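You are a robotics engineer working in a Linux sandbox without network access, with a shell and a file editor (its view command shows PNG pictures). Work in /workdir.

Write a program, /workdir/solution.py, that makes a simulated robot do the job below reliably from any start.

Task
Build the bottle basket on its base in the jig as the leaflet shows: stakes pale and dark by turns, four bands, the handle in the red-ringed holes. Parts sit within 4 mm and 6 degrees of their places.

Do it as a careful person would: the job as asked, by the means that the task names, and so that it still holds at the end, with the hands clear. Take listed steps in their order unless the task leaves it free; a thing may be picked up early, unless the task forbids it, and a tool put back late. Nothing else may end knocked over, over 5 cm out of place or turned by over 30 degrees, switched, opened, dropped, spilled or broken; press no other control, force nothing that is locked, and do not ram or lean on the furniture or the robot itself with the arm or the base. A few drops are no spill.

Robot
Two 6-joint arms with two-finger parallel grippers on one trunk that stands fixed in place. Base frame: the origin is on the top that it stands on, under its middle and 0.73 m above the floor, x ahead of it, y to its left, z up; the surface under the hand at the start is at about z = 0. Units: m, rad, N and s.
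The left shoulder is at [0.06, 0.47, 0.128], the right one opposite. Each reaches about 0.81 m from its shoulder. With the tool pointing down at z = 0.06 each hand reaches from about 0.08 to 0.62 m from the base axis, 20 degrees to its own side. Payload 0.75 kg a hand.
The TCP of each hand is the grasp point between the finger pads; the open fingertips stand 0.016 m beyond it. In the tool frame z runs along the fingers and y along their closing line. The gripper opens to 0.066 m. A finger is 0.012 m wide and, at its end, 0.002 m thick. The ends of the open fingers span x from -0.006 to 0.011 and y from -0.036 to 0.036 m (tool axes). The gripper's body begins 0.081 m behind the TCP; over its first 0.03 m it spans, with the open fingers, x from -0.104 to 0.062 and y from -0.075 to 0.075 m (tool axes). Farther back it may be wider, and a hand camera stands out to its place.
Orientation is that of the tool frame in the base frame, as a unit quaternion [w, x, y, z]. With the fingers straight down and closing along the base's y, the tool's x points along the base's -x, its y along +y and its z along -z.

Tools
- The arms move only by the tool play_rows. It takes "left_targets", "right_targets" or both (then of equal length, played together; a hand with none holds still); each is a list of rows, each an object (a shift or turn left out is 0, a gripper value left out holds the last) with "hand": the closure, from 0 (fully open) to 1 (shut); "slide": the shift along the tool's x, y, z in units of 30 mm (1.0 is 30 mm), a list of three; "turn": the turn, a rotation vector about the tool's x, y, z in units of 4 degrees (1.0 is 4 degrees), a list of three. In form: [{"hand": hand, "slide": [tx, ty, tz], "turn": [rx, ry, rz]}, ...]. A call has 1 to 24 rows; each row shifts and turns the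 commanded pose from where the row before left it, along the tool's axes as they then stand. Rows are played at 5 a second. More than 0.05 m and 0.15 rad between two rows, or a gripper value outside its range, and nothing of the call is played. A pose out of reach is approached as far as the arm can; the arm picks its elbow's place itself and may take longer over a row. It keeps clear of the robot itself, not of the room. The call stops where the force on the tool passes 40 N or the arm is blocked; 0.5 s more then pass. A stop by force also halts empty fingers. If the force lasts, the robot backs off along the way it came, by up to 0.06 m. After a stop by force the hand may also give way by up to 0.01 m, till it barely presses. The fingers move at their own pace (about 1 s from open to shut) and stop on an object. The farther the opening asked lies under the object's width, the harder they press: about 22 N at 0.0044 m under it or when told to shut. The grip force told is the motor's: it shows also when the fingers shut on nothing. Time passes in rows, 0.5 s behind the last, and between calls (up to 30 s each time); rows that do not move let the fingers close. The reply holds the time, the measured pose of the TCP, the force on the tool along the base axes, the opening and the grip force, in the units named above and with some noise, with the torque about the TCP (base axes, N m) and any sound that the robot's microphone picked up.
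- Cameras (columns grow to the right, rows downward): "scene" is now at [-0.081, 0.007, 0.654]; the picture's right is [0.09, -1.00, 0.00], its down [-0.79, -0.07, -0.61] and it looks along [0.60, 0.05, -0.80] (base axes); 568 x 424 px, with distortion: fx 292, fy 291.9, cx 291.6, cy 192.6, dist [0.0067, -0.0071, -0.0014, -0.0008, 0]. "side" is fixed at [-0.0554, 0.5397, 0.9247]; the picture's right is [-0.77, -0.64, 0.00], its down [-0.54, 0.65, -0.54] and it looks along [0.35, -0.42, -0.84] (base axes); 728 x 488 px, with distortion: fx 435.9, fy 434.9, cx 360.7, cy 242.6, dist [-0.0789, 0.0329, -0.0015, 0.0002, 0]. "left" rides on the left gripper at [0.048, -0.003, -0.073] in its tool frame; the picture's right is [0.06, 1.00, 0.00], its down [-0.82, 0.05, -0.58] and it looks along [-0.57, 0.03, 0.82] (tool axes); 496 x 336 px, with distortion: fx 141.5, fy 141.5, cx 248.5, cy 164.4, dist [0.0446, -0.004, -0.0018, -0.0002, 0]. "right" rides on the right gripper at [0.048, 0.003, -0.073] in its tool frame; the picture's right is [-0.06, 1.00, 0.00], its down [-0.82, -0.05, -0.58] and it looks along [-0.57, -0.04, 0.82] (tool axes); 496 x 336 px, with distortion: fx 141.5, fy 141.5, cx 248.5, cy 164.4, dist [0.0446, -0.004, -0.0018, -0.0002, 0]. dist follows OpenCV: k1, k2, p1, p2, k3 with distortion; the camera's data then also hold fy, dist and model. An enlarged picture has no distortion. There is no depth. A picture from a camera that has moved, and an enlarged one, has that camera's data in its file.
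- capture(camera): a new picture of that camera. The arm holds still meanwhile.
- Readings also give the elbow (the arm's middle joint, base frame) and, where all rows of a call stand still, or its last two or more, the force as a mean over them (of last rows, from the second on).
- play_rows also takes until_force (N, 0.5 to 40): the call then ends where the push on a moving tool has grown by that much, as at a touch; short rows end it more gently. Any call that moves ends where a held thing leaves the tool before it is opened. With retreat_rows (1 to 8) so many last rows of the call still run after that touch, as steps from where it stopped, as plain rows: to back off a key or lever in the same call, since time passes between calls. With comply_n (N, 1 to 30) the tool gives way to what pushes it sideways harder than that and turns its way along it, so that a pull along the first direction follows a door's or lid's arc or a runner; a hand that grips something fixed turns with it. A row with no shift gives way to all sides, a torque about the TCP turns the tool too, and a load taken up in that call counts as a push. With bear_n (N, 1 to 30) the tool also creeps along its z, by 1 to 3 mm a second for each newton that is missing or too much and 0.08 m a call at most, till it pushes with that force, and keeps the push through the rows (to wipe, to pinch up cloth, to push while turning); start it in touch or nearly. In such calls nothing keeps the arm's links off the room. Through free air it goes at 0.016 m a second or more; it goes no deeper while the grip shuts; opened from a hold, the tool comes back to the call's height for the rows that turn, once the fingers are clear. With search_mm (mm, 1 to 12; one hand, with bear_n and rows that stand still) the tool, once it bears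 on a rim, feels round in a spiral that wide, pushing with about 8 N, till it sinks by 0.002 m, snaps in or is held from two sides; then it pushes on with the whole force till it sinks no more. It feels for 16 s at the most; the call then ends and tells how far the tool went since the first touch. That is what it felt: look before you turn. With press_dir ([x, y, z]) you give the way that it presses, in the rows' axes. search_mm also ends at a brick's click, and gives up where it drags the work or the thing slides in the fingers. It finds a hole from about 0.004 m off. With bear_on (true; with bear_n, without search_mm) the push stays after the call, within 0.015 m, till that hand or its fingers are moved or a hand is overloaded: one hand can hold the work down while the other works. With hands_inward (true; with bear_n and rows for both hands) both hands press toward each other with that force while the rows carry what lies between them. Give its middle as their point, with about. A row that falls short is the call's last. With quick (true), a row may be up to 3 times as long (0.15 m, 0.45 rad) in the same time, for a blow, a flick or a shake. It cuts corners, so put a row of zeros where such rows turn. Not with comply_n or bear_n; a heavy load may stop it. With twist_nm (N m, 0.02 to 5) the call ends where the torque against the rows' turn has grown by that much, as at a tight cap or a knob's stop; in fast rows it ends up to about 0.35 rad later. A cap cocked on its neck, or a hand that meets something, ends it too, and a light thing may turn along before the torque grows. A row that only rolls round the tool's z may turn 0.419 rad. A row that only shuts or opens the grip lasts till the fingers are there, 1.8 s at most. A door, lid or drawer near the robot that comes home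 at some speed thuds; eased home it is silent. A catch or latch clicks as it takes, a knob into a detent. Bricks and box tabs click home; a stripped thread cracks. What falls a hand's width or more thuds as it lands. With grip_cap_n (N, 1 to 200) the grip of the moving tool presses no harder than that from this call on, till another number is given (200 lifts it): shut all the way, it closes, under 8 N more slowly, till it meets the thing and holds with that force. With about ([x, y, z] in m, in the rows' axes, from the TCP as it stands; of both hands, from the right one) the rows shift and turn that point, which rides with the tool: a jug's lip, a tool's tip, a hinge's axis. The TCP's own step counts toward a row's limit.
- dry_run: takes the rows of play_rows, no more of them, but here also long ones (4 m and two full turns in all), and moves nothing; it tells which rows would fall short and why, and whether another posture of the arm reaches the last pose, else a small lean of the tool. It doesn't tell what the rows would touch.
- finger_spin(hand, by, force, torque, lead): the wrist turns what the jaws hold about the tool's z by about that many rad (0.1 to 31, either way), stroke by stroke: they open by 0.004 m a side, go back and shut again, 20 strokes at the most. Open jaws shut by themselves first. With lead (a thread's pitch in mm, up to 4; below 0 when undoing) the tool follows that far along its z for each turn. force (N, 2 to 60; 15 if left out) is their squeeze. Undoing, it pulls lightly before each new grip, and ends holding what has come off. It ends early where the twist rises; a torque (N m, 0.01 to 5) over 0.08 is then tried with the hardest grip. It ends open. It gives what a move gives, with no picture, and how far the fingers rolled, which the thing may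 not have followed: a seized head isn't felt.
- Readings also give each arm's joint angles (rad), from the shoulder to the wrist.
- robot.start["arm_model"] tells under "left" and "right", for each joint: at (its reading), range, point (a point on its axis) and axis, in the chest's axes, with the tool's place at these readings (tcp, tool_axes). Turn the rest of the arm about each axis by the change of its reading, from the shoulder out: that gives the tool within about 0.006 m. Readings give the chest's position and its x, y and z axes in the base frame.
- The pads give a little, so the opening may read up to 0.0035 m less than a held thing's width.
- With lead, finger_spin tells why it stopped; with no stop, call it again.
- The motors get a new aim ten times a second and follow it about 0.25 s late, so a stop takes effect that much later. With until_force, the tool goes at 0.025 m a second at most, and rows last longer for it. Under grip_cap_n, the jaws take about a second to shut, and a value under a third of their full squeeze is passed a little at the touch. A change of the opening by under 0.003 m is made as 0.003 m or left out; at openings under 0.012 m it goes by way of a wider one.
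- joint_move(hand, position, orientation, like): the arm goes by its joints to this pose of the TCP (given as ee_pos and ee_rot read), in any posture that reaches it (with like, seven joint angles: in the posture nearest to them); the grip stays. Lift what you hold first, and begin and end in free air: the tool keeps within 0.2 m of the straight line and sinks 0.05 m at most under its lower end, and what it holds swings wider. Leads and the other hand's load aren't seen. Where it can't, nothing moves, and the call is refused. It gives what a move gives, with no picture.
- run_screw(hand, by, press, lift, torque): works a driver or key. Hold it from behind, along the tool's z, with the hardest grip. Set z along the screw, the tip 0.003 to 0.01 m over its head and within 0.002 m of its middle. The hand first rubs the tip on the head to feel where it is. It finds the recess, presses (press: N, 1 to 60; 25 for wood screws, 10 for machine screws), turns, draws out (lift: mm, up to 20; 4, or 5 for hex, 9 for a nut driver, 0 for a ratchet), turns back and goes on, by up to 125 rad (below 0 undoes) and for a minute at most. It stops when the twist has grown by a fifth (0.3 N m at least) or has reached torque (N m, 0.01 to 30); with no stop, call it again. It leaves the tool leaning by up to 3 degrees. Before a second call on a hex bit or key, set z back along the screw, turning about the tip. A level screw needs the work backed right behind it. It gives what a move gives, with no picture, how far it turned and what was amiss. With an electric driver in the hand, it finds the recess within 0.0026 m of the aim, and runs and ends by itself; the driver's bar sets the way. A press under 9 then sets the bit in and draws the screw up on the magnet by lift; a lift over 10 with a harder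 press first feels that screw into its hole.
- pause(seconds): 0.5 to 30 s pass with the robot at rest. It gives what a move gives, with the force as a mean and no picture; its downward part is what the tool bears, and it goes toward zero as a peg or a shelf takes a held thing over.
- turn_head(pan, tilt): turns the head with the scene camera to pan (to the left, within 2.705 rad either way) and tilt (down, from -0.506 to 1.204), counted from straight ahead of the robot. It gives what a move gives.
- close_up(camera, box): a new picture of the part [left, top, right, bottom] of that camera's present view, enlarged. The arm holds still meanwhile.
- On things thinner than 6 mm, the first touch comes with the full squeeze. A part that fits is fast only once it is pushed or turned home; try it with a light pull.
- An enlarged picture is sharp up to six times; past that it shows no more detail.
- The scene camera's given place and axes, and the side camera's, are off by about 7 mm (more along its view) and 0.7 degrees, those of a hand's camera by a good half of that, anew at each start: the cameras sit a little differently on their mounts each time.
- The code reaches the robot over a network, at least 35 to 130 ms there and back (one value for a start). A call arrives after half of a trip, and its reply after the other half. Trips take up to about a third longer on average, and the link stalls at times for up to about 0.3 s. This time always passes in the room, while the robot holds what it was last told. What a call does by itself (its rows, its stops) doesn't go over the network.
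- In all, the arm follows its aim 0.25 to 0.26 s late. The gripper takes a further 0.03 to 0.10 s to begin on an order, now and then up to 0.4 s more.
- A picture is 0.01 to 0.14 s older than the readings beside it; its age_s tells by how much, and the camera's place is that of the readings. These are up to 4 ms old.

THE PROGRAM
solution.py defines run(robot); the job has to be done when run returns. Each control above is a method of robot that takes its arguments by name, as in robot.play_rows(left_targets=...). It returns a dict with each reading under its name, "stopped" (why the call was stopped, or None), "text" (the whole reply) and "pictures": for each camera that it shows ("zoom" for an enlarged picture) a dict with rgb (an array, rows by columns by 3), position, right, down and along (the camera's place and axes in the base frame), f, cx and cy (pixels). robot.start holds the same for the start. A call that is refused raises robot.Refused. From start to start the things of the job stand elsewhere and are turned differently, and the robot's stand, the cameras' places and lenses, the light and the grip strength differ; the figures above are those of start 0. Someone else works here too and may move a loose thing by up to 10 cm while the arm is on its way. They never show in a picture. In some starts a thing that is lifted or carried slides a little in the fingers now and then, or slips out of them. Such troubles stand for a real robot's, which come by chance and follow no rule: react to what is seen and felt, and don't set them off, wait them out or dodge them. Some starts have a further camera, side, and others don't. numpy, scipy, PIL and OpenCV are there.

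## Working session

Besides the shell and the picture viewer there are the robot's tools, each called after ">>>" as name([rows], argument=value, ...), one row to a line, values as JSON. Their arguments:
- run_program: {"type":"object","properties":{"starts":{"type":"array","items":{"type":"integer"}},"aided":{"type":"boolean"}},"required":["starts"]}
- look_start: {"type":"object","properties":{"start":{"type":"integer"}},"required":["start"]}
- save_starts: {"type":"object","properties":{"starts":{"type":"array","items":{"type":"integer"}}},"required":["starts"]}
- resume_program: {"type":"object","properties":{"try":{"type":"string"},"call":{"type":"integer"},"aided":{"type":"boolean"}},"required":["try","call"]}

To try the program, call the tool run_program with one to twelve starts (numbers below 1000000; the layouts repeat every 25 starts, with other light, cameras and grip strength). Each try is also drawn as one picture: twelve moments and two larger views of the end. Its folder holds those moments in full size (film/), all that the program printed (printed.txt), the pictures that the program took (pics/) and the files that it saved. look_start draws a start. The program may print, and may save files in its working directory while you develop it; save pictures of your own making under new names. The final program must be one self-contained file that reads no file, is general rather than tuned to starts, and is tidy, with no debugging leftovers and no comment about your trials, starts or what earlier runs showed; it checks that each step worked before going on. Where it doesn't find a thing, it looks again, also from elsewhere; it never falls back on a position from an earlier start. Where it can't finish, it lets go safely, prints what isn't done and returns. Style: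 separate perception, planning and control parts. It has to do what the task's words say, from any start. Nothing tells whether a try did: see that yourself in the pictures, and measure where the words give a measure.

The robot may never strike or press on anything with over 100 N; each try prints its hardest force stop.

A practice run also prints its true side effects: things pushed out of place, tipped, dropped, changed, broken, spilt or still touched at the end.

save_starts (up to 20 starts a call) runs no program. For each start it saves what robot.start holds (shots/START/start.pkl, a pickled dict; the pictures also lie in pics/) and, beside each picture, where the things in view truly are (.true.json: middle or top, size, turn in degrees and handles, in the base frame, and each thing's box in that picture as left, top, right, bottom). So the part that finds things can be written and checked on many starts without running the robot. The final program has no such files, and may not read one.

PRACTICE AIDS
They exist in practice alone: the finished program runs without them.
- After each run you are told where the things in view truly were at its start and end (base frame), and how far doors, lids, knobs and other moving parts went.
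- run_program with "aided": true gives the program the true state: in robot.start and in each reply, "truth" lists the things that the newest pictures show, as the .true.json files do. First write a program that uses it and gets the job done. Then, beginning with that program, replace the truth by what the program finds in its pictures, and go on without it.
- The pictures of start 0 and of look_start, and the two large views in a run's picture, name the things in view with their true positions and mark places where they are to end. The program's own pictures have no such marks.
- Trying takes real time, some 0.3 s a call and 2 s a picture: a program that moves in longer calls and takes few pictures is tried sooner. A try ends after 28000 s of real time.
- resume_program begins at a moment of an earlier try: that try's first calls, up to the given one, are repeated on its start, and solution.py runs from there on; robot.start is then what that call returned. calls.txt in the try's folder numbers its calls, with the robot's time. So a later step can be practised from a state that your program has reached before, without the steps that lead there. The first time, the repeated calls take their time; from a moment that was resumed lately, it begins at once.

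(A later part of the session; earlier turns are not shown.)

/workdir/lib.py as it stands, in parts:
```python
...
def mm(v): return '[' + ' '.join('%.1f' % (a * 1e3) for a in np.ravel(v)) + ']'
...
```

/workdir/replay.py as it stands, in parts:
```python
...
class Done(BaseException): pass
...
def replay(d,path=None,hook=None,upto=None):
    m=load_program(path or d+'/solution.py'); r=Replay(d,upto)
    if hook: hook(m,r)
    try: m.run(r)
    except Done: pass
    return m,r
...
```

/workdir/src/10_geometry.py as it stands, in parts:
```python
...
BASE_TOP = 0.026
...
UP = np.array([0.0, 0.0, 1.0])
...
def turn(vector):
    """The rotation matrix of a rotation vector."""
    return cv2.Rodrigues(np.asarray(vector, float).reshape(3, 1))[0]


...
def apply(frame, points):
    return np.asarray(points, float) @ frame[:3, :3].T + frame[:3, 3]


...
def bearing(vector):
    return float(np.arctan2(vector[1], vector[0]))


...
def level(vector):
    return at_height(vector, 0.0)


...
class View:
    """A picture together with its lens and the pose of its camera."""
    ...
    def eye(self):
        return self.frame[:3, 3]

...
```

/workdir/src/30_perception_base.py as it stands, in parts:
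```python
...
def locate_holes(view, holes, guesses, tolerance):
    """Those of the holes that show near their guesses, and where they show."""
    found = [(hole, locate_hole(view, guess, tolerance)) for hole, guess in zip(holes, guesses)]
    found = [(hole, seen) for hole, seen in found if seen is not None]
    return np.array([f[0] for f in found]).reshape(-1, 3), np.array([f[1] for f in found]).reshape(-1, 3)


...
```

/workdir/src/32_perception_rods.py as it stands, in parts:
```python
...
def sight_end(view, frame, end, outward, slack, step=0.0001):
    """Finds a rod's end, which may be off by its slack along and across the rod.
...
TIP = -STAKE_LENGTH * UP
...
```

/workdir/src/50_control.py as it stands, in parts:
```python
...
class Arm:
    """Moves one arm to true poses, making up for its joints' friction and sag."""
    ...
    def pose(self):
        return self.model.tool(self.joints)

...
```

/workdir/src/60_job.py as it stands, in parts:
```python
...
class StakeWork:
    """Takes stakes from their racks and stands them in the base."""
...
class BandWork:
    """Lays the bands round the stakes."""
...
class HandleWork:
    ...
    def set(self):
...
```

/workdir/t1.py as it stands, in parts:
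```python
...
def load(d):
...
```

```bash
cd /workdir && ls runs | tail -25; for s in 7 10; do echo == $s; grep -n "handle" runs/021_start$s/notes.txt | head; tail -n 8 runs/021_start$s/notes.txt | cut -c1-1500; done; cat d.sh; cat lib.py; cat pk.py; cat src/dev_rec.py 2>/dev/null || cat dev_rec.py
```

```text
013_start0
013_start1
014_start1
015_start1
016_start1
017_start0
017_start16
018_start1
018_start16
018_start3
018_start4
018_start5
018_start6
019_start3
020_start3
021_start10
021_start11
021_start12
021_start13
021_start14
021_start15
021_start2
021_start7
021_start8
021_start9
== 7
4:handle [42.0 -348.0 -26.0] 1.29
67:859 handle standing [8.8 -2.5 -0.1] [0.71 0.70 0.66 0.50] 2.22 op 5.90 held [-2.9 2.0 -0.9 -0.2 2.6 -0.9 -0.2 0.1 1.4] [0.58 0.64 0.62 0.71 0.76 0.70 0.81] 3.36 AGAIN held [-2.9 2.1 -1.8 0.2 2.3 -1.8 0.1 -0.1 0.8] [0.57 0.64 0.64 0.71 0.77 0.71 0.79] 4.11 held [1.0 -1.3 3.4 -4.6 1.1 3.6 -4.8 -4.0 -1.3] [0.55 0.67 0.38 0.72 0.79 0.42 0.78] 4.45 AGAIN held [0.7 -1.0 2.6 -4.4 0.9 2.7 -4.6 -4.1 -1.7] [0.55 0.64 0.53 0.72 0.78 0.43 0.80] 4.43 
    ledge 888 [0.7 -57.3 88.8 0.5 58.7 87.8] 
    ledge 893 [-1.1 -59.9 62.2 -0.9 56.1 60.7] 
    ledge 909 [1.7 -57.1 38.6 2.0 58.9 37.6] 
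    ledge 921 [-2.6 -58.3 9.8 -3.4 57.6 7.6] 
    ledge 933 [2.9 -54.6 -1.7 2.8 61.4 -0.9] 
    ledge 945 [2.4 -57.0 -2.9 2.3 59.0 -3.3] 
    ledge 955 [2.8 -60.2 -5.7 3.1 55.8 -6.3] entered [2.7 -57.7 -4.5 3.0 58.3 -4.3] [0.27 0.32] MISS
    held [1.4 -0.4 -0.1 2.2 -2.5 -0.1 2.2 -4.6 0.6] [0.28 0.35 0.26 0.70 -0.00 0.63 0.27] 2.15 AGAIN held [6.5 -4.2 -0.5 1.6 -2.2 -0.4 1.4 -5.5 -4.7] [0.29 0.38 0.25 0.75 -0.12 0.64 0.37] 6.66 AGAIN held [0.4 0.0 0.2 2.1 -2.4 0.3 2.1 -2.4 1.7] [0.21 0.29 0.26 0.71 -0.01 0.63 0.26] 0.91 AGAIN held [1.3 -0.5 0.1 2.1 -2.6 0.1 2.1 -4.5 0.9] [0.29 0.32 0.26 0.70 -0.15 0.63 0.20] 1.96 AGAIN held [0.4 0.1 0.3 1.9 -2.4 0.3 1.9 -2.4 1.6] [0.27 0.28 0.27 0.68 -0.09 0.61 0.23] 1.29 AGAIN 
== 10
4:handle [41.0 -348.0 -26.0] 1.29
75:949 handle standing [7.8 -2.0 0.1] [0.70 0.69 0.65 0.55] 2.40 op 5.70 held [-1.9 1.1 -0.4 -1.4 2.5 -0.4 -1.4 1.4 -0.0] [0.56 0.64 0.60 0.73 0.76 0.64 0.77] 2.12 AGAIN held [-2.1 1.2 -0.7 -1.4 2.4 -0.7 -1.4 1.5 -0.1] [0.56 0.65 0.59 0.73 0.74 0.64 0.76] 2.55 held [-0.0 0.2 1.3 -0.6 0.8 1.3 -0.7 0.4 0.8] [0.56 0.64 0.62 0.70 0.76 0.58 0.76] 1.51 AGAIN held [0.2 0.3 2.2 -1.2 0.5 2.2 -1.2 0.4 1.0] [0.56 0.60 0.63 0.69 0.75 0.56 0.79] 1.86 
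    ledge 1125 [-3.4 -57.4 88.1 -4.0 58.6 86.9] 
    ledge 1131 [-1.5 -57.5 63.0 -1.8 58.5 62.1] 
    ledge 1136 [-2.5 -57.8 40.1 -2.7 58.2 39.2] 
    ledge 1144 [-1.7 -59.9 10.8 -0.9 56.1 9.0] 
    ledge 1155 [0.4 -52.7 0.2 0.4 63.3 0.9] 
    ledge 1169 [0.2 -53.8 0.1 0.8 62.2 1.1] 
    ledge 1176 [-2.4 -57.5 0.1 -3.3 58.5 0.1] MISS
    held [-1.2 0.9 -2.2 -6.0 3.0 -2.1 -6.2 -2.2 -6.3] [0.26 0.26 0.31 0.61 0.06 0.00 0.44] 3.16 AGAIN held [0.5 -0.0 1.1 3.9 -4.4 1.2 2.4 -22.2 4.6] [0.38 0.58 0.63 0.71 0.31 0.58 0.71] 6.51 AGAIN held [0.0 0.4 2.0 3.4 -3.8 2.1 2.4 -19.0 5.4] [0.35 0.65 0.65 0.66 0.30 0.54 0.13] 6.12 AGAIN held [0.1 0.3 2.3 3.3 -3.9 2.4 2.3 -18.6 5.5] [0.35 0.57 0.65 0.71 0.15 0.51 0.15] 6.06 AGAIN held [0.1 0.3 2.3 3.2 -3.8 2.4 2.2 -18.5 5.5] [0.36 0.64 0.64 0.70 0.18 0.53 0.17] 5.90 AGAIN 
# sh d.sh [run call]
cat src/[1-6]*.py dev_rec.py > solution.py
if [ -n "$1" ]; then echo "RESUME = ('$1', $2)" >> solution.py; else echo "RESUME = None" >> solution.py; fi
python3 -m pyflakes solution.py 2>/dev/null | head; python3 -c "import ast;ast.parse(open('solution.py').read())"
import glob,pickle,json,time,sys,types,cv2,numpy as np
_src=''.join(open(f).read() for f in sorted(glob.glob('/workdir/src/[1-5]*.py')))
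exec(compile(_src,'src','exec'))
np.set_printoptions(precision=4,suppress=True,linewidth=160)
def mm(v): return '[' + ' '.join('%.1f' % (a * 1e3) for a in np.ravel(v)) + ']'
def shot(s): return pickle.load(open(f'/workdir/shots/{s}/start.pkl','rb'))
def sheet(ims,cols,out='/workdir/v/a.png',w=None):
    if w: ims=[cv2.resize(i,(w,int(i.shape[0]*w/i.shape[1])),interpolation=cv2.INTER_AREA) for i in ims]
    H=max(i.shape[0] for i in ims);W=max(i.shape[1] for i in ims); M=np.zeros((H*((len(ims)+cols-1)//cols),W*cols,3),np.uint8)
    for k,i in enumerate(ims): M[k//cols*H:k//cols*H+i.shape[0],k%cols*W:k%cols*W+i.shape[1]]=i
    cv2.imwrite(out,M[...,::-1])
def dots(im,view,pts,c,r=1):
    for u in view.project(pts).reshape(-1,2):
        if np.abs(u).max()<5000: cv2.circle(im,(int(u[0]*8+.5),int(u[1]*8+.5)),int(r*8),c,-1,cv2.LINE_AA,3)
    return im
def label(im,t): cv2.putText(im,t,(3,14),0,0.5,(255,0,255),1); return im
def load_run(d):
    """Returns the log, with pictures attached."""
    start,log=pickle.load(open(d+'/rec.pkl','rb'))
    files=sorted(glob.glob(d+'/pics/*.png'),key=lambda f:(int(f.split('/')[-1].split('_')[0]),f))
    slots=[(i,c) for i,(n,a,r) in enumerate(log) for c in sorted(r.get('pictures',{}))]
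    for (i,c),f in zip(slots,files[len(files)-len(slots):]): log[i][2]['pictures'][c]['rgb']=cv2.imread(f)[:,:,::-1].copy(); log[i][2]['pictures'][c]['file']=f
    return start,log
def arm_from(st,side):
    class L: readings=st['start']
    a=Arm(L,side); a.model.values,a.model.weight=st['arms'][side][:2]; return a
def hand_view(arm,log,i):
    j=i
    while 'left_ee_pos' not in log[j][2]: j-=1
    arm.link.readings=log[j][2]; arm.joints=arm.read_joints(); v=View(log[i][2]['pictures']['zoom'])
    arm.joints=arm.kinematics.solve(v.given@inverse(arm.model.camera_seat),arm.joints); return v.placed(arm.pose@arm.model.seat())
# python3 pk.py run lo hi [cols] [w] : pictures taken in calls lo..hi (several ranges allowed: run:lo:hi ...)
import sys
from lib import *
ims=[]
for a in sys.argv[3:]:
    d,lo,hi=a.split(':'); start,log=load_run('runs/'+d)
    for i in range(int(lo),min(int(hi)+1,len(log))):
        if log[i][0] in('close_up','capture'):
            for c,p in log[i][2].get('pictures',{}).items(): ims.append(label(p['rgb'].copy(),'%s %d'%(d[-7:],i)))
print(len(ims)); sheet(ims,int(sys.argv[1]),w=int(sys.argv[2]))


# ---- development only ----
import pickle as _pickle, traceback as _tb, copy as _copy
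np.set_printoptions(precision=4, suppress=True, linewidth=160)
class _Recorder:
    def __init__(s, robot):
        s._r = robot; s.start = robot.start; s.Refused = robot.Refused; s.log = []
    def __getattr__(s, name):
        def call(**k):
            try: r = getattr(s._r, name)(**k)
            except s.Refused as e:
                s.log.append((name, k, {'refused': str(e)})); raise
            c = dict(r); c['pictures'] = {n: {a: b for a, b in p.items() if a != 'rgb'} for n, p in r.get('pictures', {}).items()}
            s.log.append((name, k, c)); return r
        return call
_run = run
_REC = [None]; _JOB = [None]; _STATES = {}; _BASE = [0]
def _load():
    st = _pickle.load(open('/workdir/runs/%s/states.pkl' % RESUME[0], 'rb')); return st['start'], st['states'][RESUME[1]]
def run(robot):
    replaying = getattr(robot, 'replaying', 0) is True
    rec = _REC[0] = robot if replaying else _Recorder(robot)
    real = rec.start
    if RESUME: rec.start = _load()[0]; _BASE[0] = RESUME[1]
    try: _run(rec)
    finally:
        if not replaying:
            _pickle.dump((real, rec.log), open('rec.pkl', 'wb')); _pickle.dump(dict(start=rec.start, states=_STATES), open('states.pkl', 'wb'))
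            print('\n' + ' '.join('%s=%d' % kv for kv in _COUNT.items()), 'calls', ncall())
def checkpoint():
    job = _JOB[0]; shop = job.shop; sc = dict(vars(shop.scene)); sc['base'] = (sc['base'].centre, sc['base'].angle)
    _STATES[ncall()] = _copy.deepcopy(dict(scene=sc, corr=shop.head.correction, lens=dict(shop.head.lens.picture, rgb=np.zeros((shop.head.lens.height, shop.head.lens.width, 0))), left=len(job.steps), middle=shop.middle, target=shop.head.target,
        arms=[(a.model.values, a.model.weight, a.aim, a.sag, a.sightings, a.model.middle) for a in shop.arms]))
def restore(job):
    _JOB[0] = job
    if not RESUME: return
    st = _load()[1]; shop = job.shop; shop.link.call('pause', seconds=0.5)
    vars(shop.scene).update(st['scene']); shop.scene.base = Base(*st['scene']['base']); shop.head.correction = st['corr']; shop.head.lens = View(st['lens']); del job.steps[:len(job.steps) - st['left']]
    shop.middle = st.get('middle', shop.middle); shop.head.target = st.get('target', shop.middle)
    for a in shop.arms: a.reach.keep_within(shop.scene.table)
    for a, v in zip(shop.arms, st['arms']): a.model.values, a.model.weight, a.aim, a.sag, a.sightings, a.model.middle = (*v, np.zeros(3))[:6]; a.joints = a.read_joints()
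def mm(v): return '[' + ' '.join('%.1f' % (a * 1e3) for a in np.ravel(v)) + ']'
def ncall(): return _BASE[0] + len(_REC[0].log)
_COUNT = {}; _NOTES = []
def note(*a, end='\n'):
    def f(x):
        if isinstance(x, (float, np.floating)): return '%.2f' % x
        if isinstance(x, np.ndarray): return '[' + ' '.join('%.2f' % v for v in x.ravel()) + ']'
        return str(x)
    t = ' '.join(map(f, a)); _NOTES.append(t + end)
    for w in ('MISS', 'TROUBLE', 'CAUGHT', 'nudge', 'UNSEEN', 'crown', 'STOPPED', 'AGAIN'):
        if w in t: _COUNT[w] = _COUNT.get(w, 0) + 1
    if getattr(_REC[0], 'replaying', 0) is True: print(t, end=end)
    else: open('notes.txt', 'a').write(t + end)
def truth_near(link, name, near):
    t = [t for t in link.readings.get('truth', []) if name in t['name']]
    if not t: return None
    t = min(t, key=lambda t: np.linalg.norm(np.array(t['centre']) - near)); return t['centre'], t['tilt']
```

```bash
cd /workdir && python3 pk.py 3 480 021_start7:880:1000 && cp v/a.png v/b.png && python3 pk.py 3 480 021_start10:1100:1200
```

```text
13
14
```

View /workdir/v/b.png

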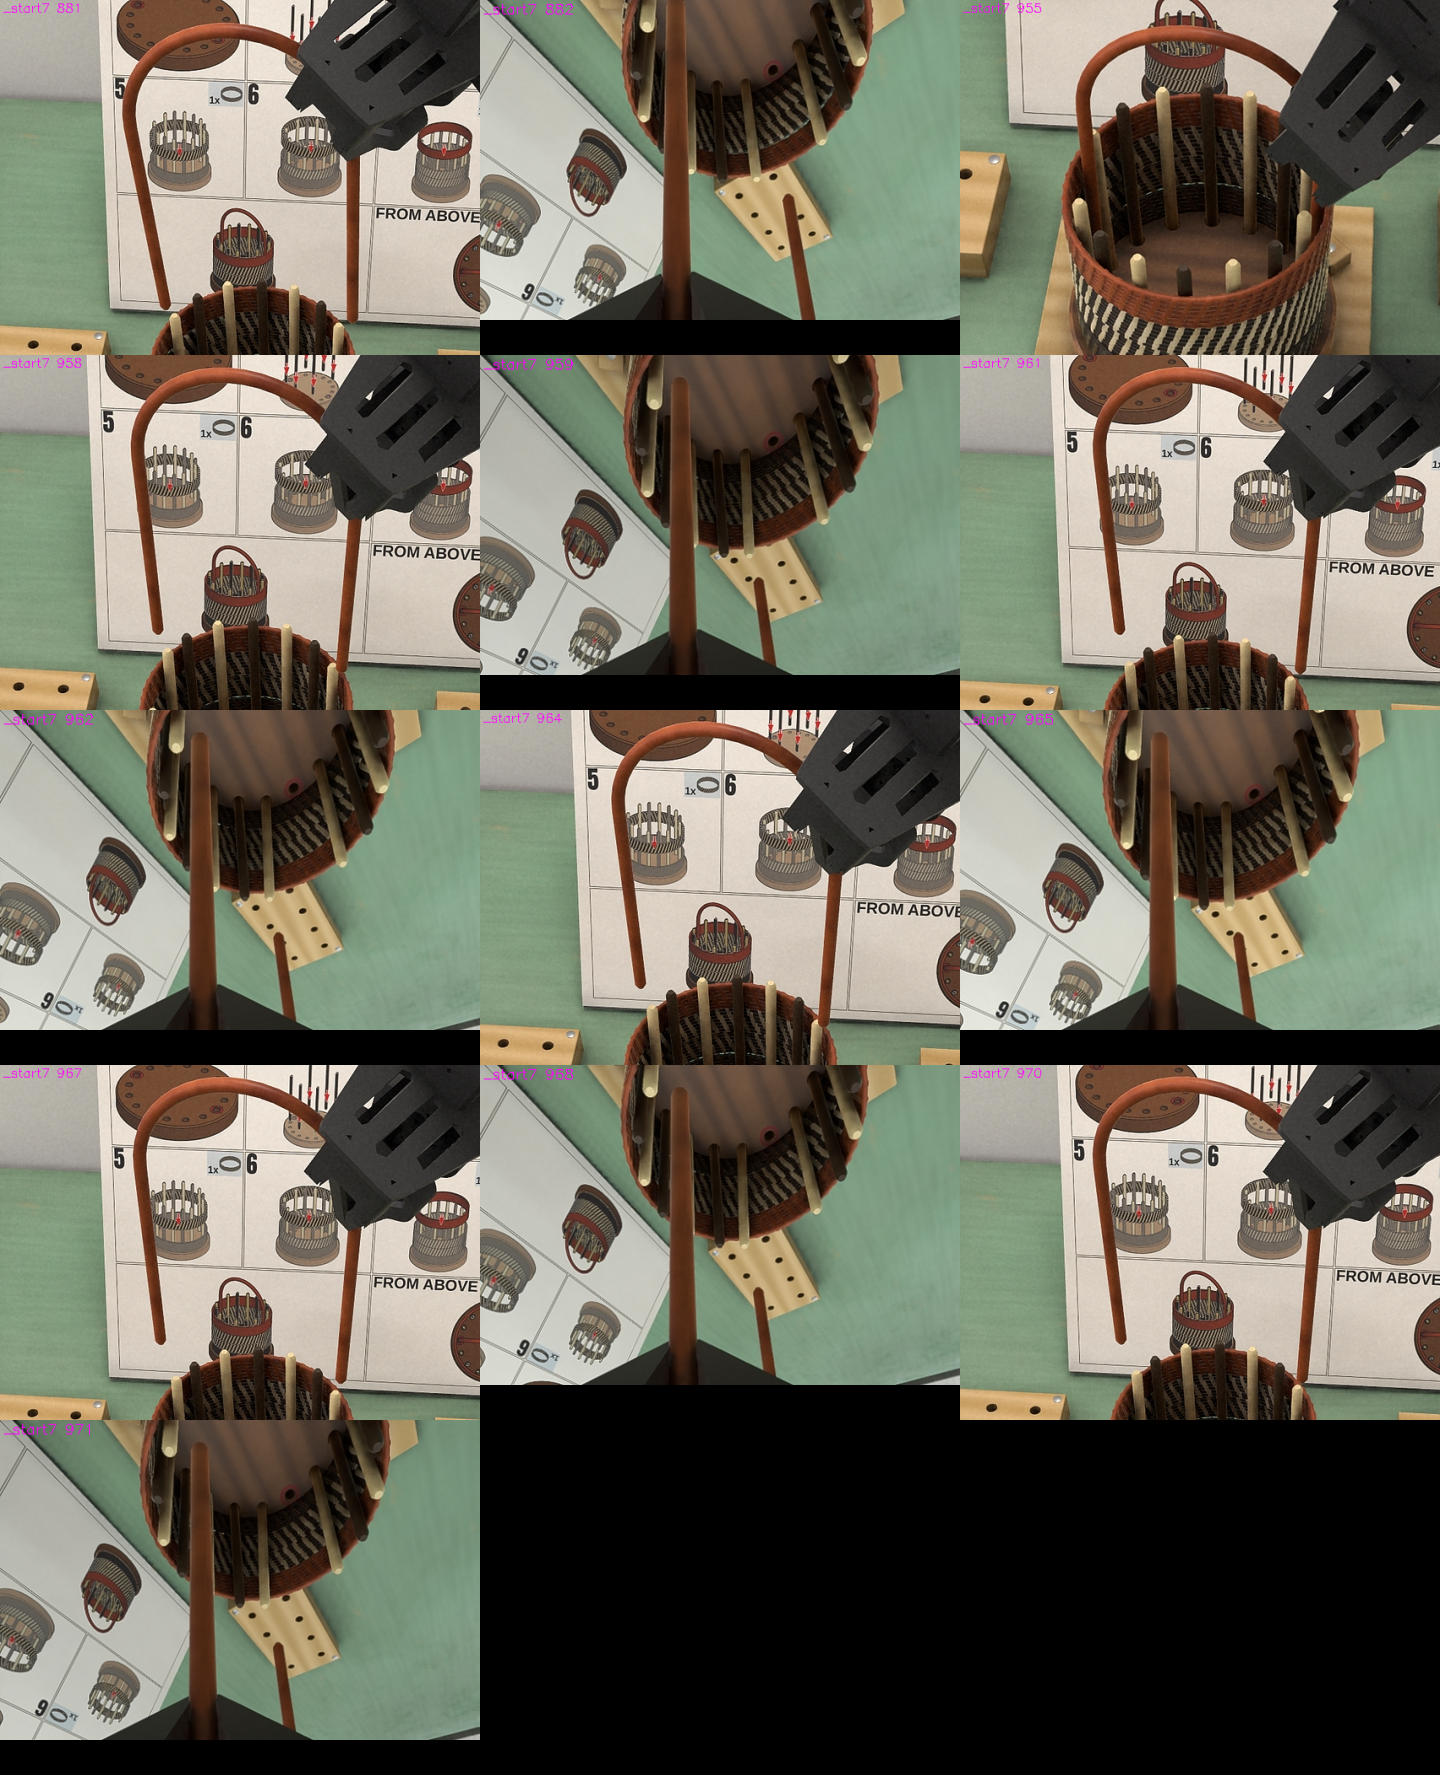

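```bash
cd /workdir && sed -n 1,70p runs/021_start8/notes.txt | cut -c1-420
```

```text
Base(centre=array([0.349, 0.058, 0.026]), angle=1.5707963267948966) (array([-0.08, -0.56,  0.  ]), array([0.76, 0.69, 0.  ]))
dark [61.0 -184.0 -26.0] 0.99
pale [71.0 203.0 -26.0] 0.78
handle [42.0 -349.0 -26.0] 1.29
(16 0.0) (16 0.0) (16 0.0) (16 0.4) (16 0.3) (16 0.6) (16 0.1) (16 0.3) (16 0.3) (14 0.2) (14 0.3) 
 left [9.4 8.6 1.5 -36.3 -10.5 -10.5 0.6 -2.2 3.5 -2.2 -1.2 -0.8 2.6 2.4 -6.5 -2.6 1.4 4.4 -6.0 -2.5]
(12 0.0) (16 0.0) (16 0.0) (16 0.3) (16 1.6) (16 0.1) (16 0.8) (16 0.8) (16 0.4) (13 0.6) (14 0.4) 
 right [7.6 0.7 7.2 -27.0 37.1 -5.2 -2.7 -1.7 3.6 2.1 0.0 9.3 -3.8 -3.7 2.7 -1.3 1.0 -3.4 -3.1 1.6]
rack dark [1.0 -6.0 0.0] 0.90

60 dark 14 racked [3.9 4.6 0.3] [0.69 0.61] 1.76 op 5.60 (7 0.4) held [-0.0 -0.2 0.1 0.4 0.0 0.1] [0.63 0.73 0.64] 0.37 lu 72 76 82 [-1.2 -2.7 -10.8] slid [-0.5] [0.67] 
85 dark 12 racked [5.1 1.2 0.3] [0.68 0.66] 1.46 op 5.60 (9 0.4) held [0.2 -0.2 0.4 3.4 -0.7 0.5] [0.72 0.66 0.62] 0.60 lu 101 106 110 [1.4 0.3 1.4] slid [-0.1] [0.64] MISS
    (9 0.4) held [0.0 0.3 -0.0 -0.8 -0.4 -0.0] [0.64 0.71 0.63] 0.60 lu 115 123 125 [-2.2 -2.7 -8.7] slid [-0.6] [0.63] 
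128 dark 2 racked [4.9 1.7 0.3] [0.62 0.58] 1.47 op 5.40 (7 0.4) held [0.1 -0.1 0.1 2.3 -0.7 0.2] [0.67 0.64 0.60] 0.95 lu 145 154 159 [-0.1 -0.8 -7.1] slid [-0.5] [0.62] 
162 dark 10 racked [5.4 0.8 0.3] [0.68 0.64] 1.53 op 5.60 (7 0.5) held [0.0 0.0 0.4 0.2 -0.1 0.4] [0.67 0.72 0.69] 1.51 lu 180 184 188 [-3.1 -2.6 -8.2] slid [-1.0] [0.67] 
191 dark 4 racked [4.9 2.1 0.3] [0.60 0.55] 1.60 op 5.60 (5 0.5) held [0.2 0.1 0.7 1.6 0.1 0.7] [0.69 0.69 0.69] 0.44 lu 205 208 213 [-1.2 -3.0 -11.1] slid [-0.5] [0.64] 
216 dark 6 racked [5.4 1.1 0.3] [0.63 0.72] 1.47 op 5.60 (5 0.4) held [0.1 -0.2 0.2 2.4 -0.2 0.2] [0.70 0.70 0.65] 0.44 lu 232 238 242 [0.6 5.8 1.0] slid [-0.4] [0.62] MISS
    (5 0.2) held [-0.1 0.0 0.0 -1.3 -0.1 0.1] [0.64 0.75 0.66] 0.36 lu 247 249 253 [-0.7 -1.9 -8.0] slid [-0.4] [0.63] 
tops 12[0.9 3.6]
rack pale [-2.0 -6.0 0.0] 0.56

260 pale 9 racked [-4.0 -0.5 -0.3] [0.37 0.58] 1.10 op 5.60 (5 0.1) held [-0.1 -1.3 -0.5 -0.1 -1.3 -0.5] [0.64 0.64 0.58] 1.48 lu 272 276 279 [-2.2 1.6 -9.1] slid [0.3] [0.67] 
282 pale 11 racked [-3.0 0.8 -0.2] [0.43 0.64] 0.89 op 5.60 (3 0.4) held [-0.1 -0.5 1.2 -2.3 -1.1 1.2] [0.53 0.34 0.43] 0.93 lu 303 306 310 [4.9 -2.0 0.4] slid [-0.8] [0.55] MISS
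    (4 0.3) held [-0.3 -0.1 -0.1 -3.4 -0.3 -0.1] [0.58 0.35 0.52] 0.79 lu 315 317 320 [-0.1 1.6 -10.0] slid [-1.1] [0.65] 
323 pale 7 racked [-2.6 0.1 -0.2] [0.45 0.64] 0.77 op 5.60 (4 1.0) held [-0.1 -0.4 0.3 -1.2 0.5 0.3] [0.62 0.55 0.51] 1.02 lu 338 341 345 [4.3 -1.5 0.3] slid [0.6] [0.62] MISS
    (4 0.3) held [-0.1 0.0 0.3 -1.8 -0.5 0.3] [0.60 0.55 0.58] 0.58 lu 350 353 356 [-2.9 2.9 -10.5] slid [0.3] [0.51] 
359 pale 13 racked [-4.7 -0.0 -0.3] [0.42 0.59] 1.32 op 5.40 (3 0.9) held [0.0 -0.1 -0.1 0.3 -0.5 -0.1] [0.67 0.72 0.60] 0.30 lu 373 377 381 [-4.1 4.1 -8.7] slid [0.6] [0.49] 
384 pale 5 racked [-3.9 0.7 -0.2] [0.48 0.66] 1.06 op 5.60 (2 0.3) held [-0.1 -0.0 -0.0 -1.9 0.1 -0.0] [0.56 0.73 0.57] 0.38 lu 403 404 408 [1.9 -4.1 -0.2] slid [1.6] [0.53] MISS
    (2 0.4) held [-0.2 -0.0 0.8 -3.7 -0.3 0.9] [0.52 0.74 0.61] 0.74 lu 413 422 426 [3.8 -6.3 0.8] slid [1.2] [0.49] MISS
    (2 0.4) held [-0.3 0.2 0.4 -4.7 -0.0 0.4] [0.55 0.74 0.58] 0.92 lu 431 432 436 [1.6 -6.6 0.8] slid [0.2] [0.51] MISS
    (2 0.4) held [-0.4 0.4 -0.2 -4.7 -0.0 -0.1] [0.52 0.73 0.53] 1.04 lu 441 445 447 [-1.3 3.8 -8.0] slid [0.2] [0.43] 
450 pale 15 racked [-1.8 -2.6 -0.1] [0.48 0.60] 1.86 op 5.60 (1 0.7) held [-0.1 -0.4 -0.2 -1.0 0.7 -0.2] [0.61 0.63 0.60] 1.05 lu 465 468 472 [3.3 -1.7 -0.0] slid [0.7] [0.52] MISS
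    (1 0.4) held [-0.1 -0.0 0.4 -2.1 -0.5 0.4] [0.56 0.66 0.52] 0.82 lu 477 480 484 [3.3 -2.2 -0.0] slid [1.0] [0.48] MISS
    (1 0.3) held [-0.1 0.0 0.5 -2.3 0.4 0.5] [0.52 0.62 0.55] 1.15 lu 489 490 494 [4.0 -3.7 0.1] slid [1.0] [0.52] MISS
    (1 0.3) held [-0.2 -0.1 0.5 -2.8 -0.0 0.5] [0.59 0.64 0.53] 1.69 lu 499 506 510 [6.1 -4.6 0.3] slid [0.9] [0.57] MISS
    (1 0.3) held [-0.3 -0.0 0.6 -4.8 -0.1 0.7] [0.57 0.65 0.53] 1.56 lu 515 524 528 [3.4 -6.0 0.4] slid [1.3] [0.55] MISS
    (1 0.1) held [-0.3 0.1 0.6 -4.8 0.2 0.6] [0.60 0.60 0.61] 1.81 lu 533 537 541 [4.0 -3.2 0.6] slid [1.2] [0.55] MISS
    (1 0.5) held [-0.4 -0.0 -0.5 -4.1 -0.1 -0.4] [0.61 0.64 0.47] 1.74 lu 546 562 566 [3.1 -4.7 1.0] slid [1.1] [0.54] MISS
    (1 0.2) held [-0.4 0.0 -0.2 -4.4 0.4 -0.1] [0.61 0.61 0.57] 1.53 lu 571 577 581 [5.9 -7.3 1.4] slid [0.4] [0.54] MISS
    (1 0.2) held [-0.4 0.0 -0.3 -4.4 -0.3 -0.2] [0.57 0.65 0.57] 1.09 lu 586 589 593 [5.6 -3.4 0.4] slid [1.0] [0.56] MISS
    (1 0.1) held [-0.4 0.0 0.9 -5.3 -0.2 1.0] [0.57 0.64 0.52] 1.08 lu 598 600 604 [-4.4 2.7 -12.1] slid [0.5] [0.44] 
607 pale 3 racked [-1.5 0.2 -0.1] [0.50 0.62] 0.54 op 5.60 (1 0.3) held [-0.2 0.1 -0.3 -2.3 -0.2 -0.3] [0.59 0.56 0.50] 0.60 lu 624 626 629 [-3.5 2.4 -9.4] slid [0.5] [0.54] 
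632 pale 1 racked [-2.6 0.7 -0.2] [0.52 0.61] 0.70 op 5.60 (1 0.2) held [-0.1 0.0 -0.7 0.2 0.2 -0.7] [0.61 0.64 0.61] 0.85 lu 649 658 662 [5.4 -6.9 0.2] slid [1.0] [0.55] MISS
    (1 0.0) held [-0.5 -0.1 0.8 -7.0 -0.0 1.0] [0.59 0.61 0.56] 1.33 lu 667 676 680 [3.5 -4.1 0.6] slid [1.2] [0.47] MISS
    (1 0.2) held [-0.3 0.0 0.4 -3.8 -0.4 0.5] [0.57 0.64 0.52] 0.86 lu 685 687 691 [5.7 -5.1 1.5] slid [0.5] [0.45] MISS
    (1 0.1) held [-0.3 0.1 0.0 -3.7 0.1 0.1] [0.60 0.66 0.57] 0.79 lu 696 698 702 [5.3 -4.9 0.7] slid [1.3] [0.51] MISS
    (1 0.1) held [-0.4 -0.3 0.7 -6.4 0.2 0.8] [0.57 0.59 0.45] 1.46 lu 707 711 715 [5.1 -5.9 1.1] slid [0.9] [0.53] MISS
    (1 0.2) held [-0.5 0.1 0.6 -6.6 0.0 0.7] [0.56 0.63 0.59] 1.31 lu 720 723 727 [7.9 -4.8 1.4] slid [0.4] [0.50] MISS
    (1 0.2) held [-0.3 0.1 0.1 -4.4 -0.3 0.2] [0.59 0.59 0.46] 0.78 lu 732 739 743 [5.6 -5.4 1.0] slid [0.6] [0.49] MISS
    (1 0.3) held [-0.4 -0.1 0.2 -5.3 0.0 0.3] [0.55 0.59 0.55] 1.56 lu 748 754 758 [6.3 -4.4 0.8] slid [0.8] [0.52] MISS
    (1 0.4) held [-0.2 0.1 0.4 -3.0 -0.3 0.5] [0.55 0.60 0.59] 0.50 lu 763 769 773 [4.5 -4.7 1.3] slid [-0.2] [0.50] MISS
    (1 0.1) held [-0.1 0.2 -0.4 -0.3 0.0 -0.4] [0.53 0.61 0.39] 1.21 lu 778 782 786 [2.1 -5.2 -0.3] slid [1.0] [0.45] MISS
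    (1 0.2) held [0.2 -0.1 0.7 3.0 0.4 0.7] [0.58 0.60 0.32] 1.71 lu 791 795 799 [4.9 -5.1 -0.2] slid [0.3] [0.54] MISS
    (1 0.0) held [-0.6 -0.3 -0.8 -0.6 0.5 -0.8] [0.55 0.54 0.34] 3.34 lu 804 811 815 [3.4 -1.6 -1.2] slid [0.9] [0.47] MISS
    TROUBLE 817 a stake does not go into its hole

837 pale 1 TROUBLE 837 no pale stake is left in the rack

837 pale 1 TROUBLE 837 no pale stake is left in the rack
```

```bash
cd /workdir && cat > q1.py <<'E'
from lib import *
start,log=pickle.load(open('runs/021_start8/rec.pkl','rb'))
for i in (464,472):
    n,a,r=log[i]
    print(i,n,[t for t in r.get('truth',[]) if 'pale' in t['name']][:3])
print([t['name'] for t in start['truth']])
for i in range(460,476):
    n,a,r=log[i]; print(i,n,r.get('left_ee_pos'),r.get('left_contact_force'),r.get('left_joint angles'), 'truth' in r)
E
python3 q1.py | cut -c1-1200; cat replay.py
```

```text
464 play_rows [{'name': 'pale stake', 'centre': [0.378, 0.007, 0.073], 'size': [0.007, 0.007, 0.126], 'yaw': -129.0, 'tilt': 0, 'foot_top_z': [0.01, 0.136]}, {'name': 'pale stake', 'centre': [0.409, 0.084, 0.073], 'size': [0.007, 0.007, 0.126], 'yaw': -131.0, 'tilt': 0, 'foot_top_z': [0.01, 0.136]}, {'name': 'pale stake', 'centre': [0.409, 0.039, 0.073], 'size': [0.007, 0.007, 0.126], 'yaw': -101.0, 'tilt': 0, 'foot_top_z': [0.01, 0.136]}]
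472 close_up [{'name': 'pale stake', 'centre': [0.378, 0.007, 0.073], 'size': [0.007, 0.007, 0.126], 'yaw': -129.0, 'tilt': 0, 'foot_top_z': [0.01, 0.136]}, {'name': 'pale stake', 'centre': [0.409, 0.084, 0.073], 'size': [0.007, 0.007, 0.126], 'yaw': -131.0, 'tilt': 0, 'foot_top_z': [0.01, 0.136]}, {'name': 'pale stake', 'centre': [0.409, 0.039, 0.073], 'size': [0.007, 0.007, 0.126], 'yaw': -101.0, 'tilt': 0, 'foot_top_z': [0.01, 0.136]}]
['pale stake', 'pale stake', 'pale stake', 'pale stake', 'pale stake', 'pale stake', 'pale stake', 'pale stake', 'dark stake', 'dark stake', 'dark stake', 'dark stake', 'dark stake', 'dark stake', 'black woven band', 'striped woven band']
460 play_rows [0.3971, 0.2064, 0.273] [-2.2, 0.7, -3.4] [0.642, -0.051, 0.0, 1.543, 0.051, 1.213, -0.014] True
461 play_rows [0.3551, 0.061, 0.2749] [4.9, -6.2, 3.1] [0.951, 0.229, 0.0, 1.175, -0.012, 1.312, 0.112] True
462 play_rows [0.3533, 0.0616, 0.1783] [0.6, -0.9, 1.9] [0.956, 0.215, 0.0, 1.522, -0.023, 0.967, 0.134] True
463 close_up None None None True
464 play_rows [0.3781, 0.1174, 0.1669] [4.9, -5.9, -0.1] [0.817, 0.129, 0.0, 1.679, 0.061, 0.894, -0.026] True
465 play_rows [0.377, 0.1176, 0.1574] [4.0, -4.5, 0.7] [0.817, 0.129, 0.0, 1.716, 0.066, 0.843, -0.031] True
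466 play_rows [0.3768, 0.1179, 0.1564] [2.5, -4.3, -0.6] [0.817, 0.127, 0.0, 1.721, 0.066, 0.84, -0.031] True
467 play_rows [0.3774, 0.118, 0.1568] [2.7, -3.5, 0.4] [0.817, 0.127, 0.0, 1.721, 0.063, 0.836, -0.031] True
468 play_rows [0.3781, 0.1183, 0.1492] [-0.5, 1.4, 3.7] [0.819, 0.141, 0.0, 1.724, 0.056, 0.833, -0.031] True
469 play_rows [0.3789, 0.1179, 0.149] [-2.2, 1.9, 7.1] [0.819, 0.143, 0.0, 1.724, 0.054, 0.829, -0.026] True
470 play_rows [0.38, 0.1169, 0.1491] [-1.7, 1.8, 5.9] [0.819, 0.145, 0.0, 1.723, 0.056, 0.822, -0.024] True
471 play_rows [0.3801, 0.1165, 0.1489] [-2.9, 2.9, 9.2] [0.819, 0.147, 0.0, 1.721, 0.056, 0.824, -0.024] True
472 close_up None None None True
473 play_rows [0.3805, 0.1165, 0.17] [0.2, -0.1, -3.8] [0.817, 0.133, 0.0, 1.663, 0.054, 0.902, -0.024] True
474 play_rows [0.3559, 0.0661, 0.1729] [-4.2, 5.5, -1.8] [0.944, 0.211, 0.0, 1.545, -0.019, 0.949, 0.134] True
475 close_up None None None True
import pickle,glob,cv2,sys,numpy as np
class Refused(Exception): pass
class Done(BaseException): pass
class Replay:
    replaying=True; Refused=Refused
    def __init__(s,d,upto=None):
        s.start,s.all=pickle.load(open(d+'/rec.pkl','rb')); s.log=[]; s.upto=upto or len(s.all)
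        s.files=[f for f in sorted(glob.glob(d+'/pics/*.png'),key=lambda f:(int(f.split('/')[-1].split('_')[0]),f)) if not f.split('/')[-1].startswith('000')]
        s.index={}; k=0
        for i,(n,a,r) in enumerate(s.all):
            for c in sorted(r.get('pictures',{})): s.index[i,c]=s.files[k] if k<len(s.files) else None; k+=1
    def reply(s,i):
        n,a,r=s.all[i]; r=dict(r); r['pictures']={c:dict(p,rgb=cv2.imread(s.index[i,c])[:,:,::-1].copy()) for c,p in r.get('pictures',{}).items()}; return r
    def __getattr__(s,name):
        def call(**k):
            i=len(s.log)
            if i>=s.upto: raise Done()
            if s.all[i][0]!=name: print('DIVERGED at',i,name,s.all[i][0]); raise Done()
            s.log.append(s.all[i])
            if 'refused' in s.all[i][2]: raise Refused(s.all[i][2]['refused'])
            return s.reply(i)
        return call
def load_program(path):
    g={'__name__':'sol'}; import types; m=types.ModuleType('sol'); sys.modules['sol']=m; exec(compile(open(path).read(),path,'exec'),m.__dict__); return m
def replay(d,path=None,hook=None,upto=None):
    m=load_program(path or d+'/solution.py'); r=Replay(d,upto)
    if hook: hook(m,r)
    try: m.run(r)
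    except Done: pass
    return m,r
if __name__=='__main__': replay(sys.argv[1],sys.argv[2] if len(sys.argv)>2 else None)
```

```bash
cd /workdir && python3 pk.py 3 496 021_start8:460:495
```

```text
6
```

View /workdir/v/a.png

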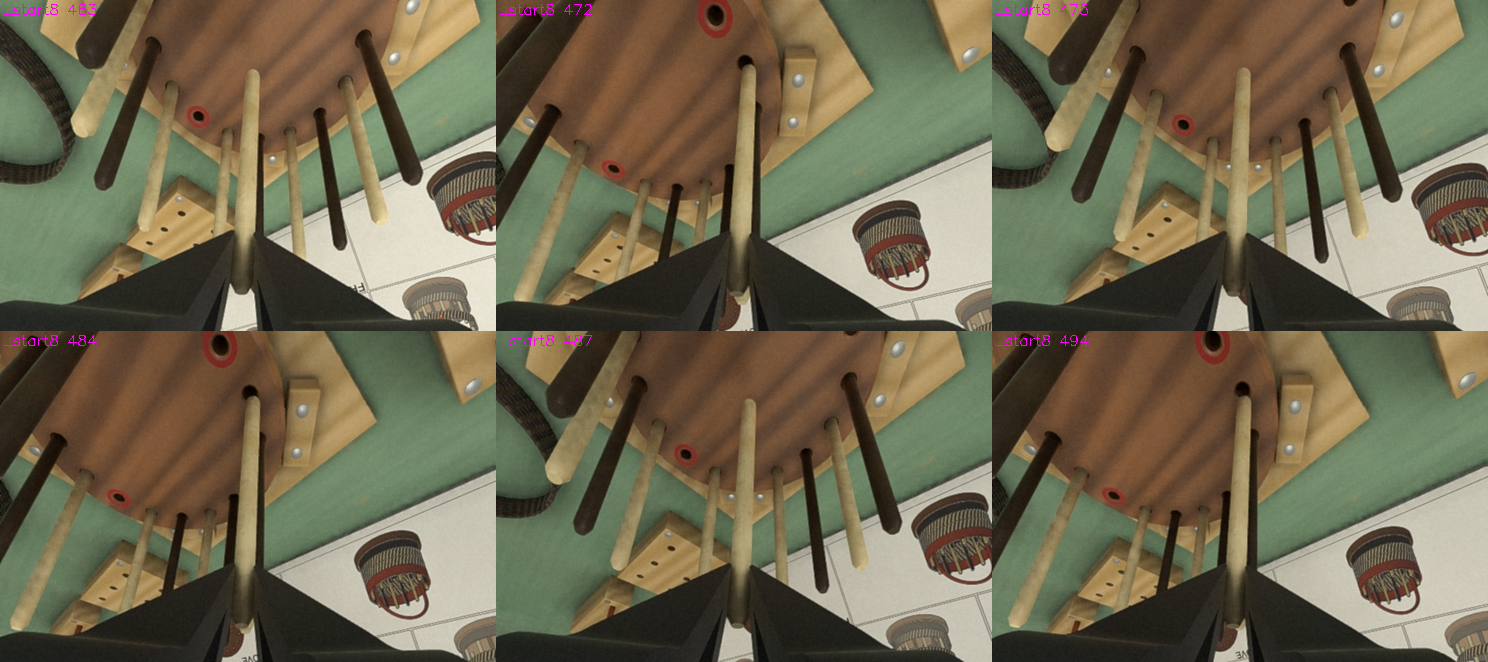

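```bash
cd /workdir && nproc && cat > q2.py <<'E'
import sys,pickle,io,contextlib
from replay import *
def one(d):
    out=[]
    def hook(m,r):
        cur={}
        oi=m.StakeWork.insert
        def insert(s,arm,hole):
            cur['hole']=hole; cur['arm']=arm; 
            try: return oi(s,arm,hole)
            finally: cur.pop('hole')
        m.StakeWork.insert=insert
        ol=m.Arm.lower
        def lower(a,point,z,**k):
            if 'hole' in cur:
                cur['track']=[(a.pose.copy(),a.joints.copy())]; cur['point']=point; cur['on']=1
            try: return ol(a,point,z,**k)
            finally: cur['on']=0
        m.Arm.lower=lower
        op=m.Arm.play
        def play(a,aims,**k):
            x=op(a,aims,**k)
            if cur.get('on'): cur['track'].append((a.pose.copy(),a.joints.copy()))
            return x
        m.Arm.play=play
        ola=m.StakeWork.look_at_held
        def look(s,arm):
            v=ola(s,arm); cur['view']=v; return v
        m.StakeWork.look_at_held=look
        oh=m.StakeWork.has_entered
        def he(s,arm):
            ok=oh(s,arm); v=cur['view']
            out.append(dict(ok=ok,call=len(r.log)-1,side=arm.side,hole=cur['hole'],held=arm.load.held.copy(),pose=arm.pose.copy(),track=cur['track'],pic=v.picture,frame=v.frame,holes=s.scene.base.holes,filled=set(s.scene.stakes)))
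            return ok
        m.StakeWork.has_entered=he
        def stop(*a): raise Done()
        m.BandWork.set_next=stop
    with contextlib.redirect_stdout(io.StringIO()): replay(d,hook=hook)
    pickle.dump(out,open('v/ins_%s.pkl'%d.split('/')[-1],'wb')); return len(out)
if __name__=='__main__':
    from multiprocessing import Pool
    print(Pool(4).map(one,sys.argv[1:]))
E
export OMP_NUM_THREADS=1; time python3 q2.py runs/021_start*
```

```text
2
[31, 17, 23, 23, 18, 26, 23, 22, 41, 14]
real	2m15.296s
user	4m15.184s
sys	0m9.344s
```

```bash
cd /workdir && cat > q3.py <<'E'
from lib import *
rows=[]
for f in sorted(glob.glob('v/ins_021*.pkl')):
    D=pickle.load(open(f,'rb')); prev=None
    for d in D:
        car=d['pose']@d['held']; tip=apply(d['held'],TIP); A=turn(bearing(level(d['track'][0][0][:3,:3]@d['held'][:3,0]))*UP)
        tr=np.array([(apply(p,tip)-d['hole'])@A for p,j in d['track']])
        first=prev is None or not np.allclose(prev,d['hole']); prev=d['hole']
        s=''
        v=View(d['pic'],d['frame']); e=[np.nan]*2; he=[np.nan]*2
        if not d['ok']:
            sg,sc=sight_end(v,car,TIP,-UP,(0.012,0.002))
            ray=np.cross(sg[0].normal,sg[1].normal); p=v.eye+ray*(BASE_TOP-v.eye[2])/ray[2]
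            e=((p-d['hole'])@A)[:2]; s='rest %s %.2f'%(mm(e),sc)
        emp=d['holes'][[k for k in range(16) if k not in d['filled']]]
        mk,se=locate_holes(v,emp,emp,0.004)
        if len(mk): he=((se-mk).mean(0)@A)[:2]; s+=' holes %d %s'%(len(mk),mm(he))
        rows.append((f[15:-4],d['side'],d['ok'],first,tr[0],tr[1],e,he))
        if not d['ok'] and first: print(f[10:-4],d['call'],d['side'][0],mm(tr[0]),mm(tr[1]),s)
for side in('left','right'):
    for ok in(True,False):
        R=[r for r in rows if r[1]==side and r[2]==ok and r[3]]
        print(side,ok,len(R),'hover',mm(np.mean([r[4] for r in R],0)),mm(np.std([r[4] for r in R],0)),'first',mm(np.mean([r[5] for r in R],0)),mm(np.std([r[5] for r in R],0)),'holes',mm(np.nanmean([r[7] for r in R],0)),mm(np.nanstd([r[7] for r in R],0)))
E
python3 q3.py
```

```text
start10 81 r [1.3 0.7 7.2] [-0.4 -0.5 2.0] rest [-2.5 0.8] 0.64 holes 3 [-0.4 0.6]
start10 144 r [0.6 -0.3 7.7] [-1.1 -1.6 4.2] rest [-2.2 0.4] 0.67 holes 5 [-0.0 0.2]
start10 198 r [1.1 -0.4 7.6] [-2.9 -1.5 0.0] rest [1.2 -2.0] 0.65 holes 5 [0.1 0.4]
start10 315 r [0.9 -0.5 7.2] [0.9 0.5 0.1] rest [2.2 -0.1] 0.63 holes 7 [0.1 0.5]
start10 379 l [0.8 0.6 6.8] [-2.3 -0.8 1.2] rest [-3.6 0.8] 0.64 holes 2 [-0.0 0.2]
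start10 468 l [1.5 -0.3 7.8] [1.4 0.8 3.3] rest [2.3 1.4] 0.54
start10 538 l [1.9 0.1 7.6] [0.5 0.7 2.6] rest [3.0 2.5] 0.30 holes 1 [0.5 -0.1]
start10 594 l [1.9 1.0 6.9] [-0.9 -0.5 1.6] rest [-2.1 0.1] 0.29 holes 1 [0.1 0.2]
start11 225 r [1.1 -0.6 7.5] [0.0 1.8 0.5] rest [-0.5 2.0] 0.50 holes 8 [-0.2 -0.1]
start11 271 l [1.7 -1.3 9.4] [2.6 -2.1 0.6] rest [1.2 -1.4] 0.73 holes 2 [-0.1 -0.0]
start11 312 l [0.7 -0.4 7.3] [3.2 -1.3 5.0] rest [-2.3 0.0] 0.62
start12 255 l [1.0 -1.3 5.9] [-2.5 1.2 1.3] rest [-2.2 1.2] 0.63 holes 3 [0.3 0.1]
start12 430 l [2.0 -0.6 8.9] [1.0 2.4 -0.3] rest [1.3 1.4] 0.66 holes 1 [0.3 -0.1]
start12 516 l [2.2 -0.2 10.0] [-0.2 -0.2 -0.4] rest [0.7 -0.7] 0.67 holes 1 [-0.2 0.1]
start13 296 l [1.3 -1.3 9.0] [5.1 -1.7 2.4] rest [2.3 0.0] 0.55
start13 409 l [1.2 -0.6 5.4] [-0.8 0.4 0.6] rest [-2.2 1.2] 0.73 holes 2 [-0.5 -0.4]
start13 468 l [2.2 0.5 9.8] [2.0 1.1 1.6] rest [-0.1 1.8] 0.64 holes 2 [-0.0 0.0]
start14 85 r [1.2 0.3 9.0] [1.1 0.6 3.6] rest [-2.4 -0.2] 0.56 holes 3 [-0.0 0.5]
start14 155 r [1.3 -0.9 7.1] [2.7 -1.7 3.8] rest [-2.2 -0.0] 0.51 holes 4 [0.0 -0.2]
start15 119 r [0.5 -0.4 8.0] [-0.1 -1.5 4.3] rest [-0.8 -2.9] 0.53 holes 5 [0.1 -0.2]
start15 360 l [2.0 0.1 9.5] [1.8 0.0 0.9] rest [11.6 1.7] 0.31 holes 1 [0.2 -0.3]
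start15 403 l [1.8 1.0 8.9] [1.3 0.6 0.4] rest [15.9 4.0] 0.35 holes 1 [-0.3 -0.2]
start15 610 l [1.2 0.3 8.1] [2.1 1.3 0.7] rest [0.2 2.7] 0.66 holes 1 [0.1 -0.1]
start2 157 r [0.9 -0.5 7.9] [0.9 -2.2 2.7] rest [2.7 -2.5] 0.51 holes 5 [-0.1 0.5]
start2 292 l [0.8 1.3 8.9] [-0.1 1.7 6.2] rest [-9.0 2.3] 0.35 holes 3 [0.5 0.2]
start2 333 l [0.7 -1.0 7.3] [1.6 1.4 5.8] rest [-2.8 1.8] 0.32 holes 1 [0.6 0.4]
start2 387 l [1.8 -0.0 7.0] [-0.6 0.9 2.3] rest [7.3 3.8] 0.30 holes 1 [1.2 -0.5]
start2 452 l [1.1 -0.1 7.5] [-2.8 -0.1 1.7] rest [-2.0 2.4] 0.32 holes 1 [0.7 0.3]
start2 489 l [0.6 0.4 8.1] [1.7 1.5 2.7] rest [2.6 2.8] 0.69 holes 3 [0.6 -0.4]
start7 171 r [2.1 -0.5 8.7] [-1.9 1.6 2.4] rest [-2.2 -0.3] 0.68 holes 6 [0.3 -0.4]
start7 274 r [-0.1 0.2 4.8] [2.4 -1.0 0.6] rest [3.0 -1.4] 0.67 holes 8 [0.3 -0.9]
start7 408 l [1.8 0.3 8.3] [3.0 0.3 1.1] rest [-1.7 -0.8] 0.30 holes 1 [0.3 -0.1]
start8 110 r [0.0 0.1 5.9] [-0.5 -1.5 2.1] rest [-1.3 -1.3] 0.64 holes 5 [0.6 -0.0]
start8 242 r [2.0 0.4 9.6] [3.7 2.0 1.4] rest [2.8 1.7] 0.58 holes 8 [-0.2 0.5]
start8 310 l [0.5 -0.7 7.8] [1.1 0.5 0.8] rest [-2.3 -0.2] 0.66
start8 345 l [0.6 -0.7 6.2] [1.6 0.6 0.5] rest [18.8 3.5] 0.36 holes 2 [0.0 0.0]
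start8 408 l [1.4 1.1 7.4] [0.3 1.4 0.5] rest [18.0 2.9] 0.32 holes 1 [0.0 -0.0]
start8 472 l [1.3 -0.1 7.9] [-0.3 1.4 0.3] rest [0.6 2.0] 0.68 holes 2 [-0.4 -0.0]
start8 662 l [2.0 0.0 8.6] [2.7 0.1 0.6] rest [2.9 1.0] 0.62 holes 2 [-1.1 -1.1]
left True 54 hover [1.2 -0.2 7.3] [0.6 0.7 1.3] first [-0.1 -0.6 -0.8] [1.2 0.8 1.8] holes [0.1 0.1] [0.4 0.3]
left False 26 hover [1.4 -0.1 7.9] [0.5 0.7 1.2] first [0.9 0.4 1.7] [1.8 1.1 1.7] holes [0.1 -0.1] [0.5 0.3]
right True 47 hover [1.2 0.1 7.4] [0.5 0.4 1.5] first [-0.3 0.1 1.3] [1.2 0.8 3.0] holes [0.1 -0.0] [0.4 0.2]
right False 13 hover [1.0 -0.2 7.5] [0.6 0.5 1.2] first [0.4 -0.4 2.1] [1.8 1.4 1.5] holes [0.0 0.1] [0.2 0.4]
```

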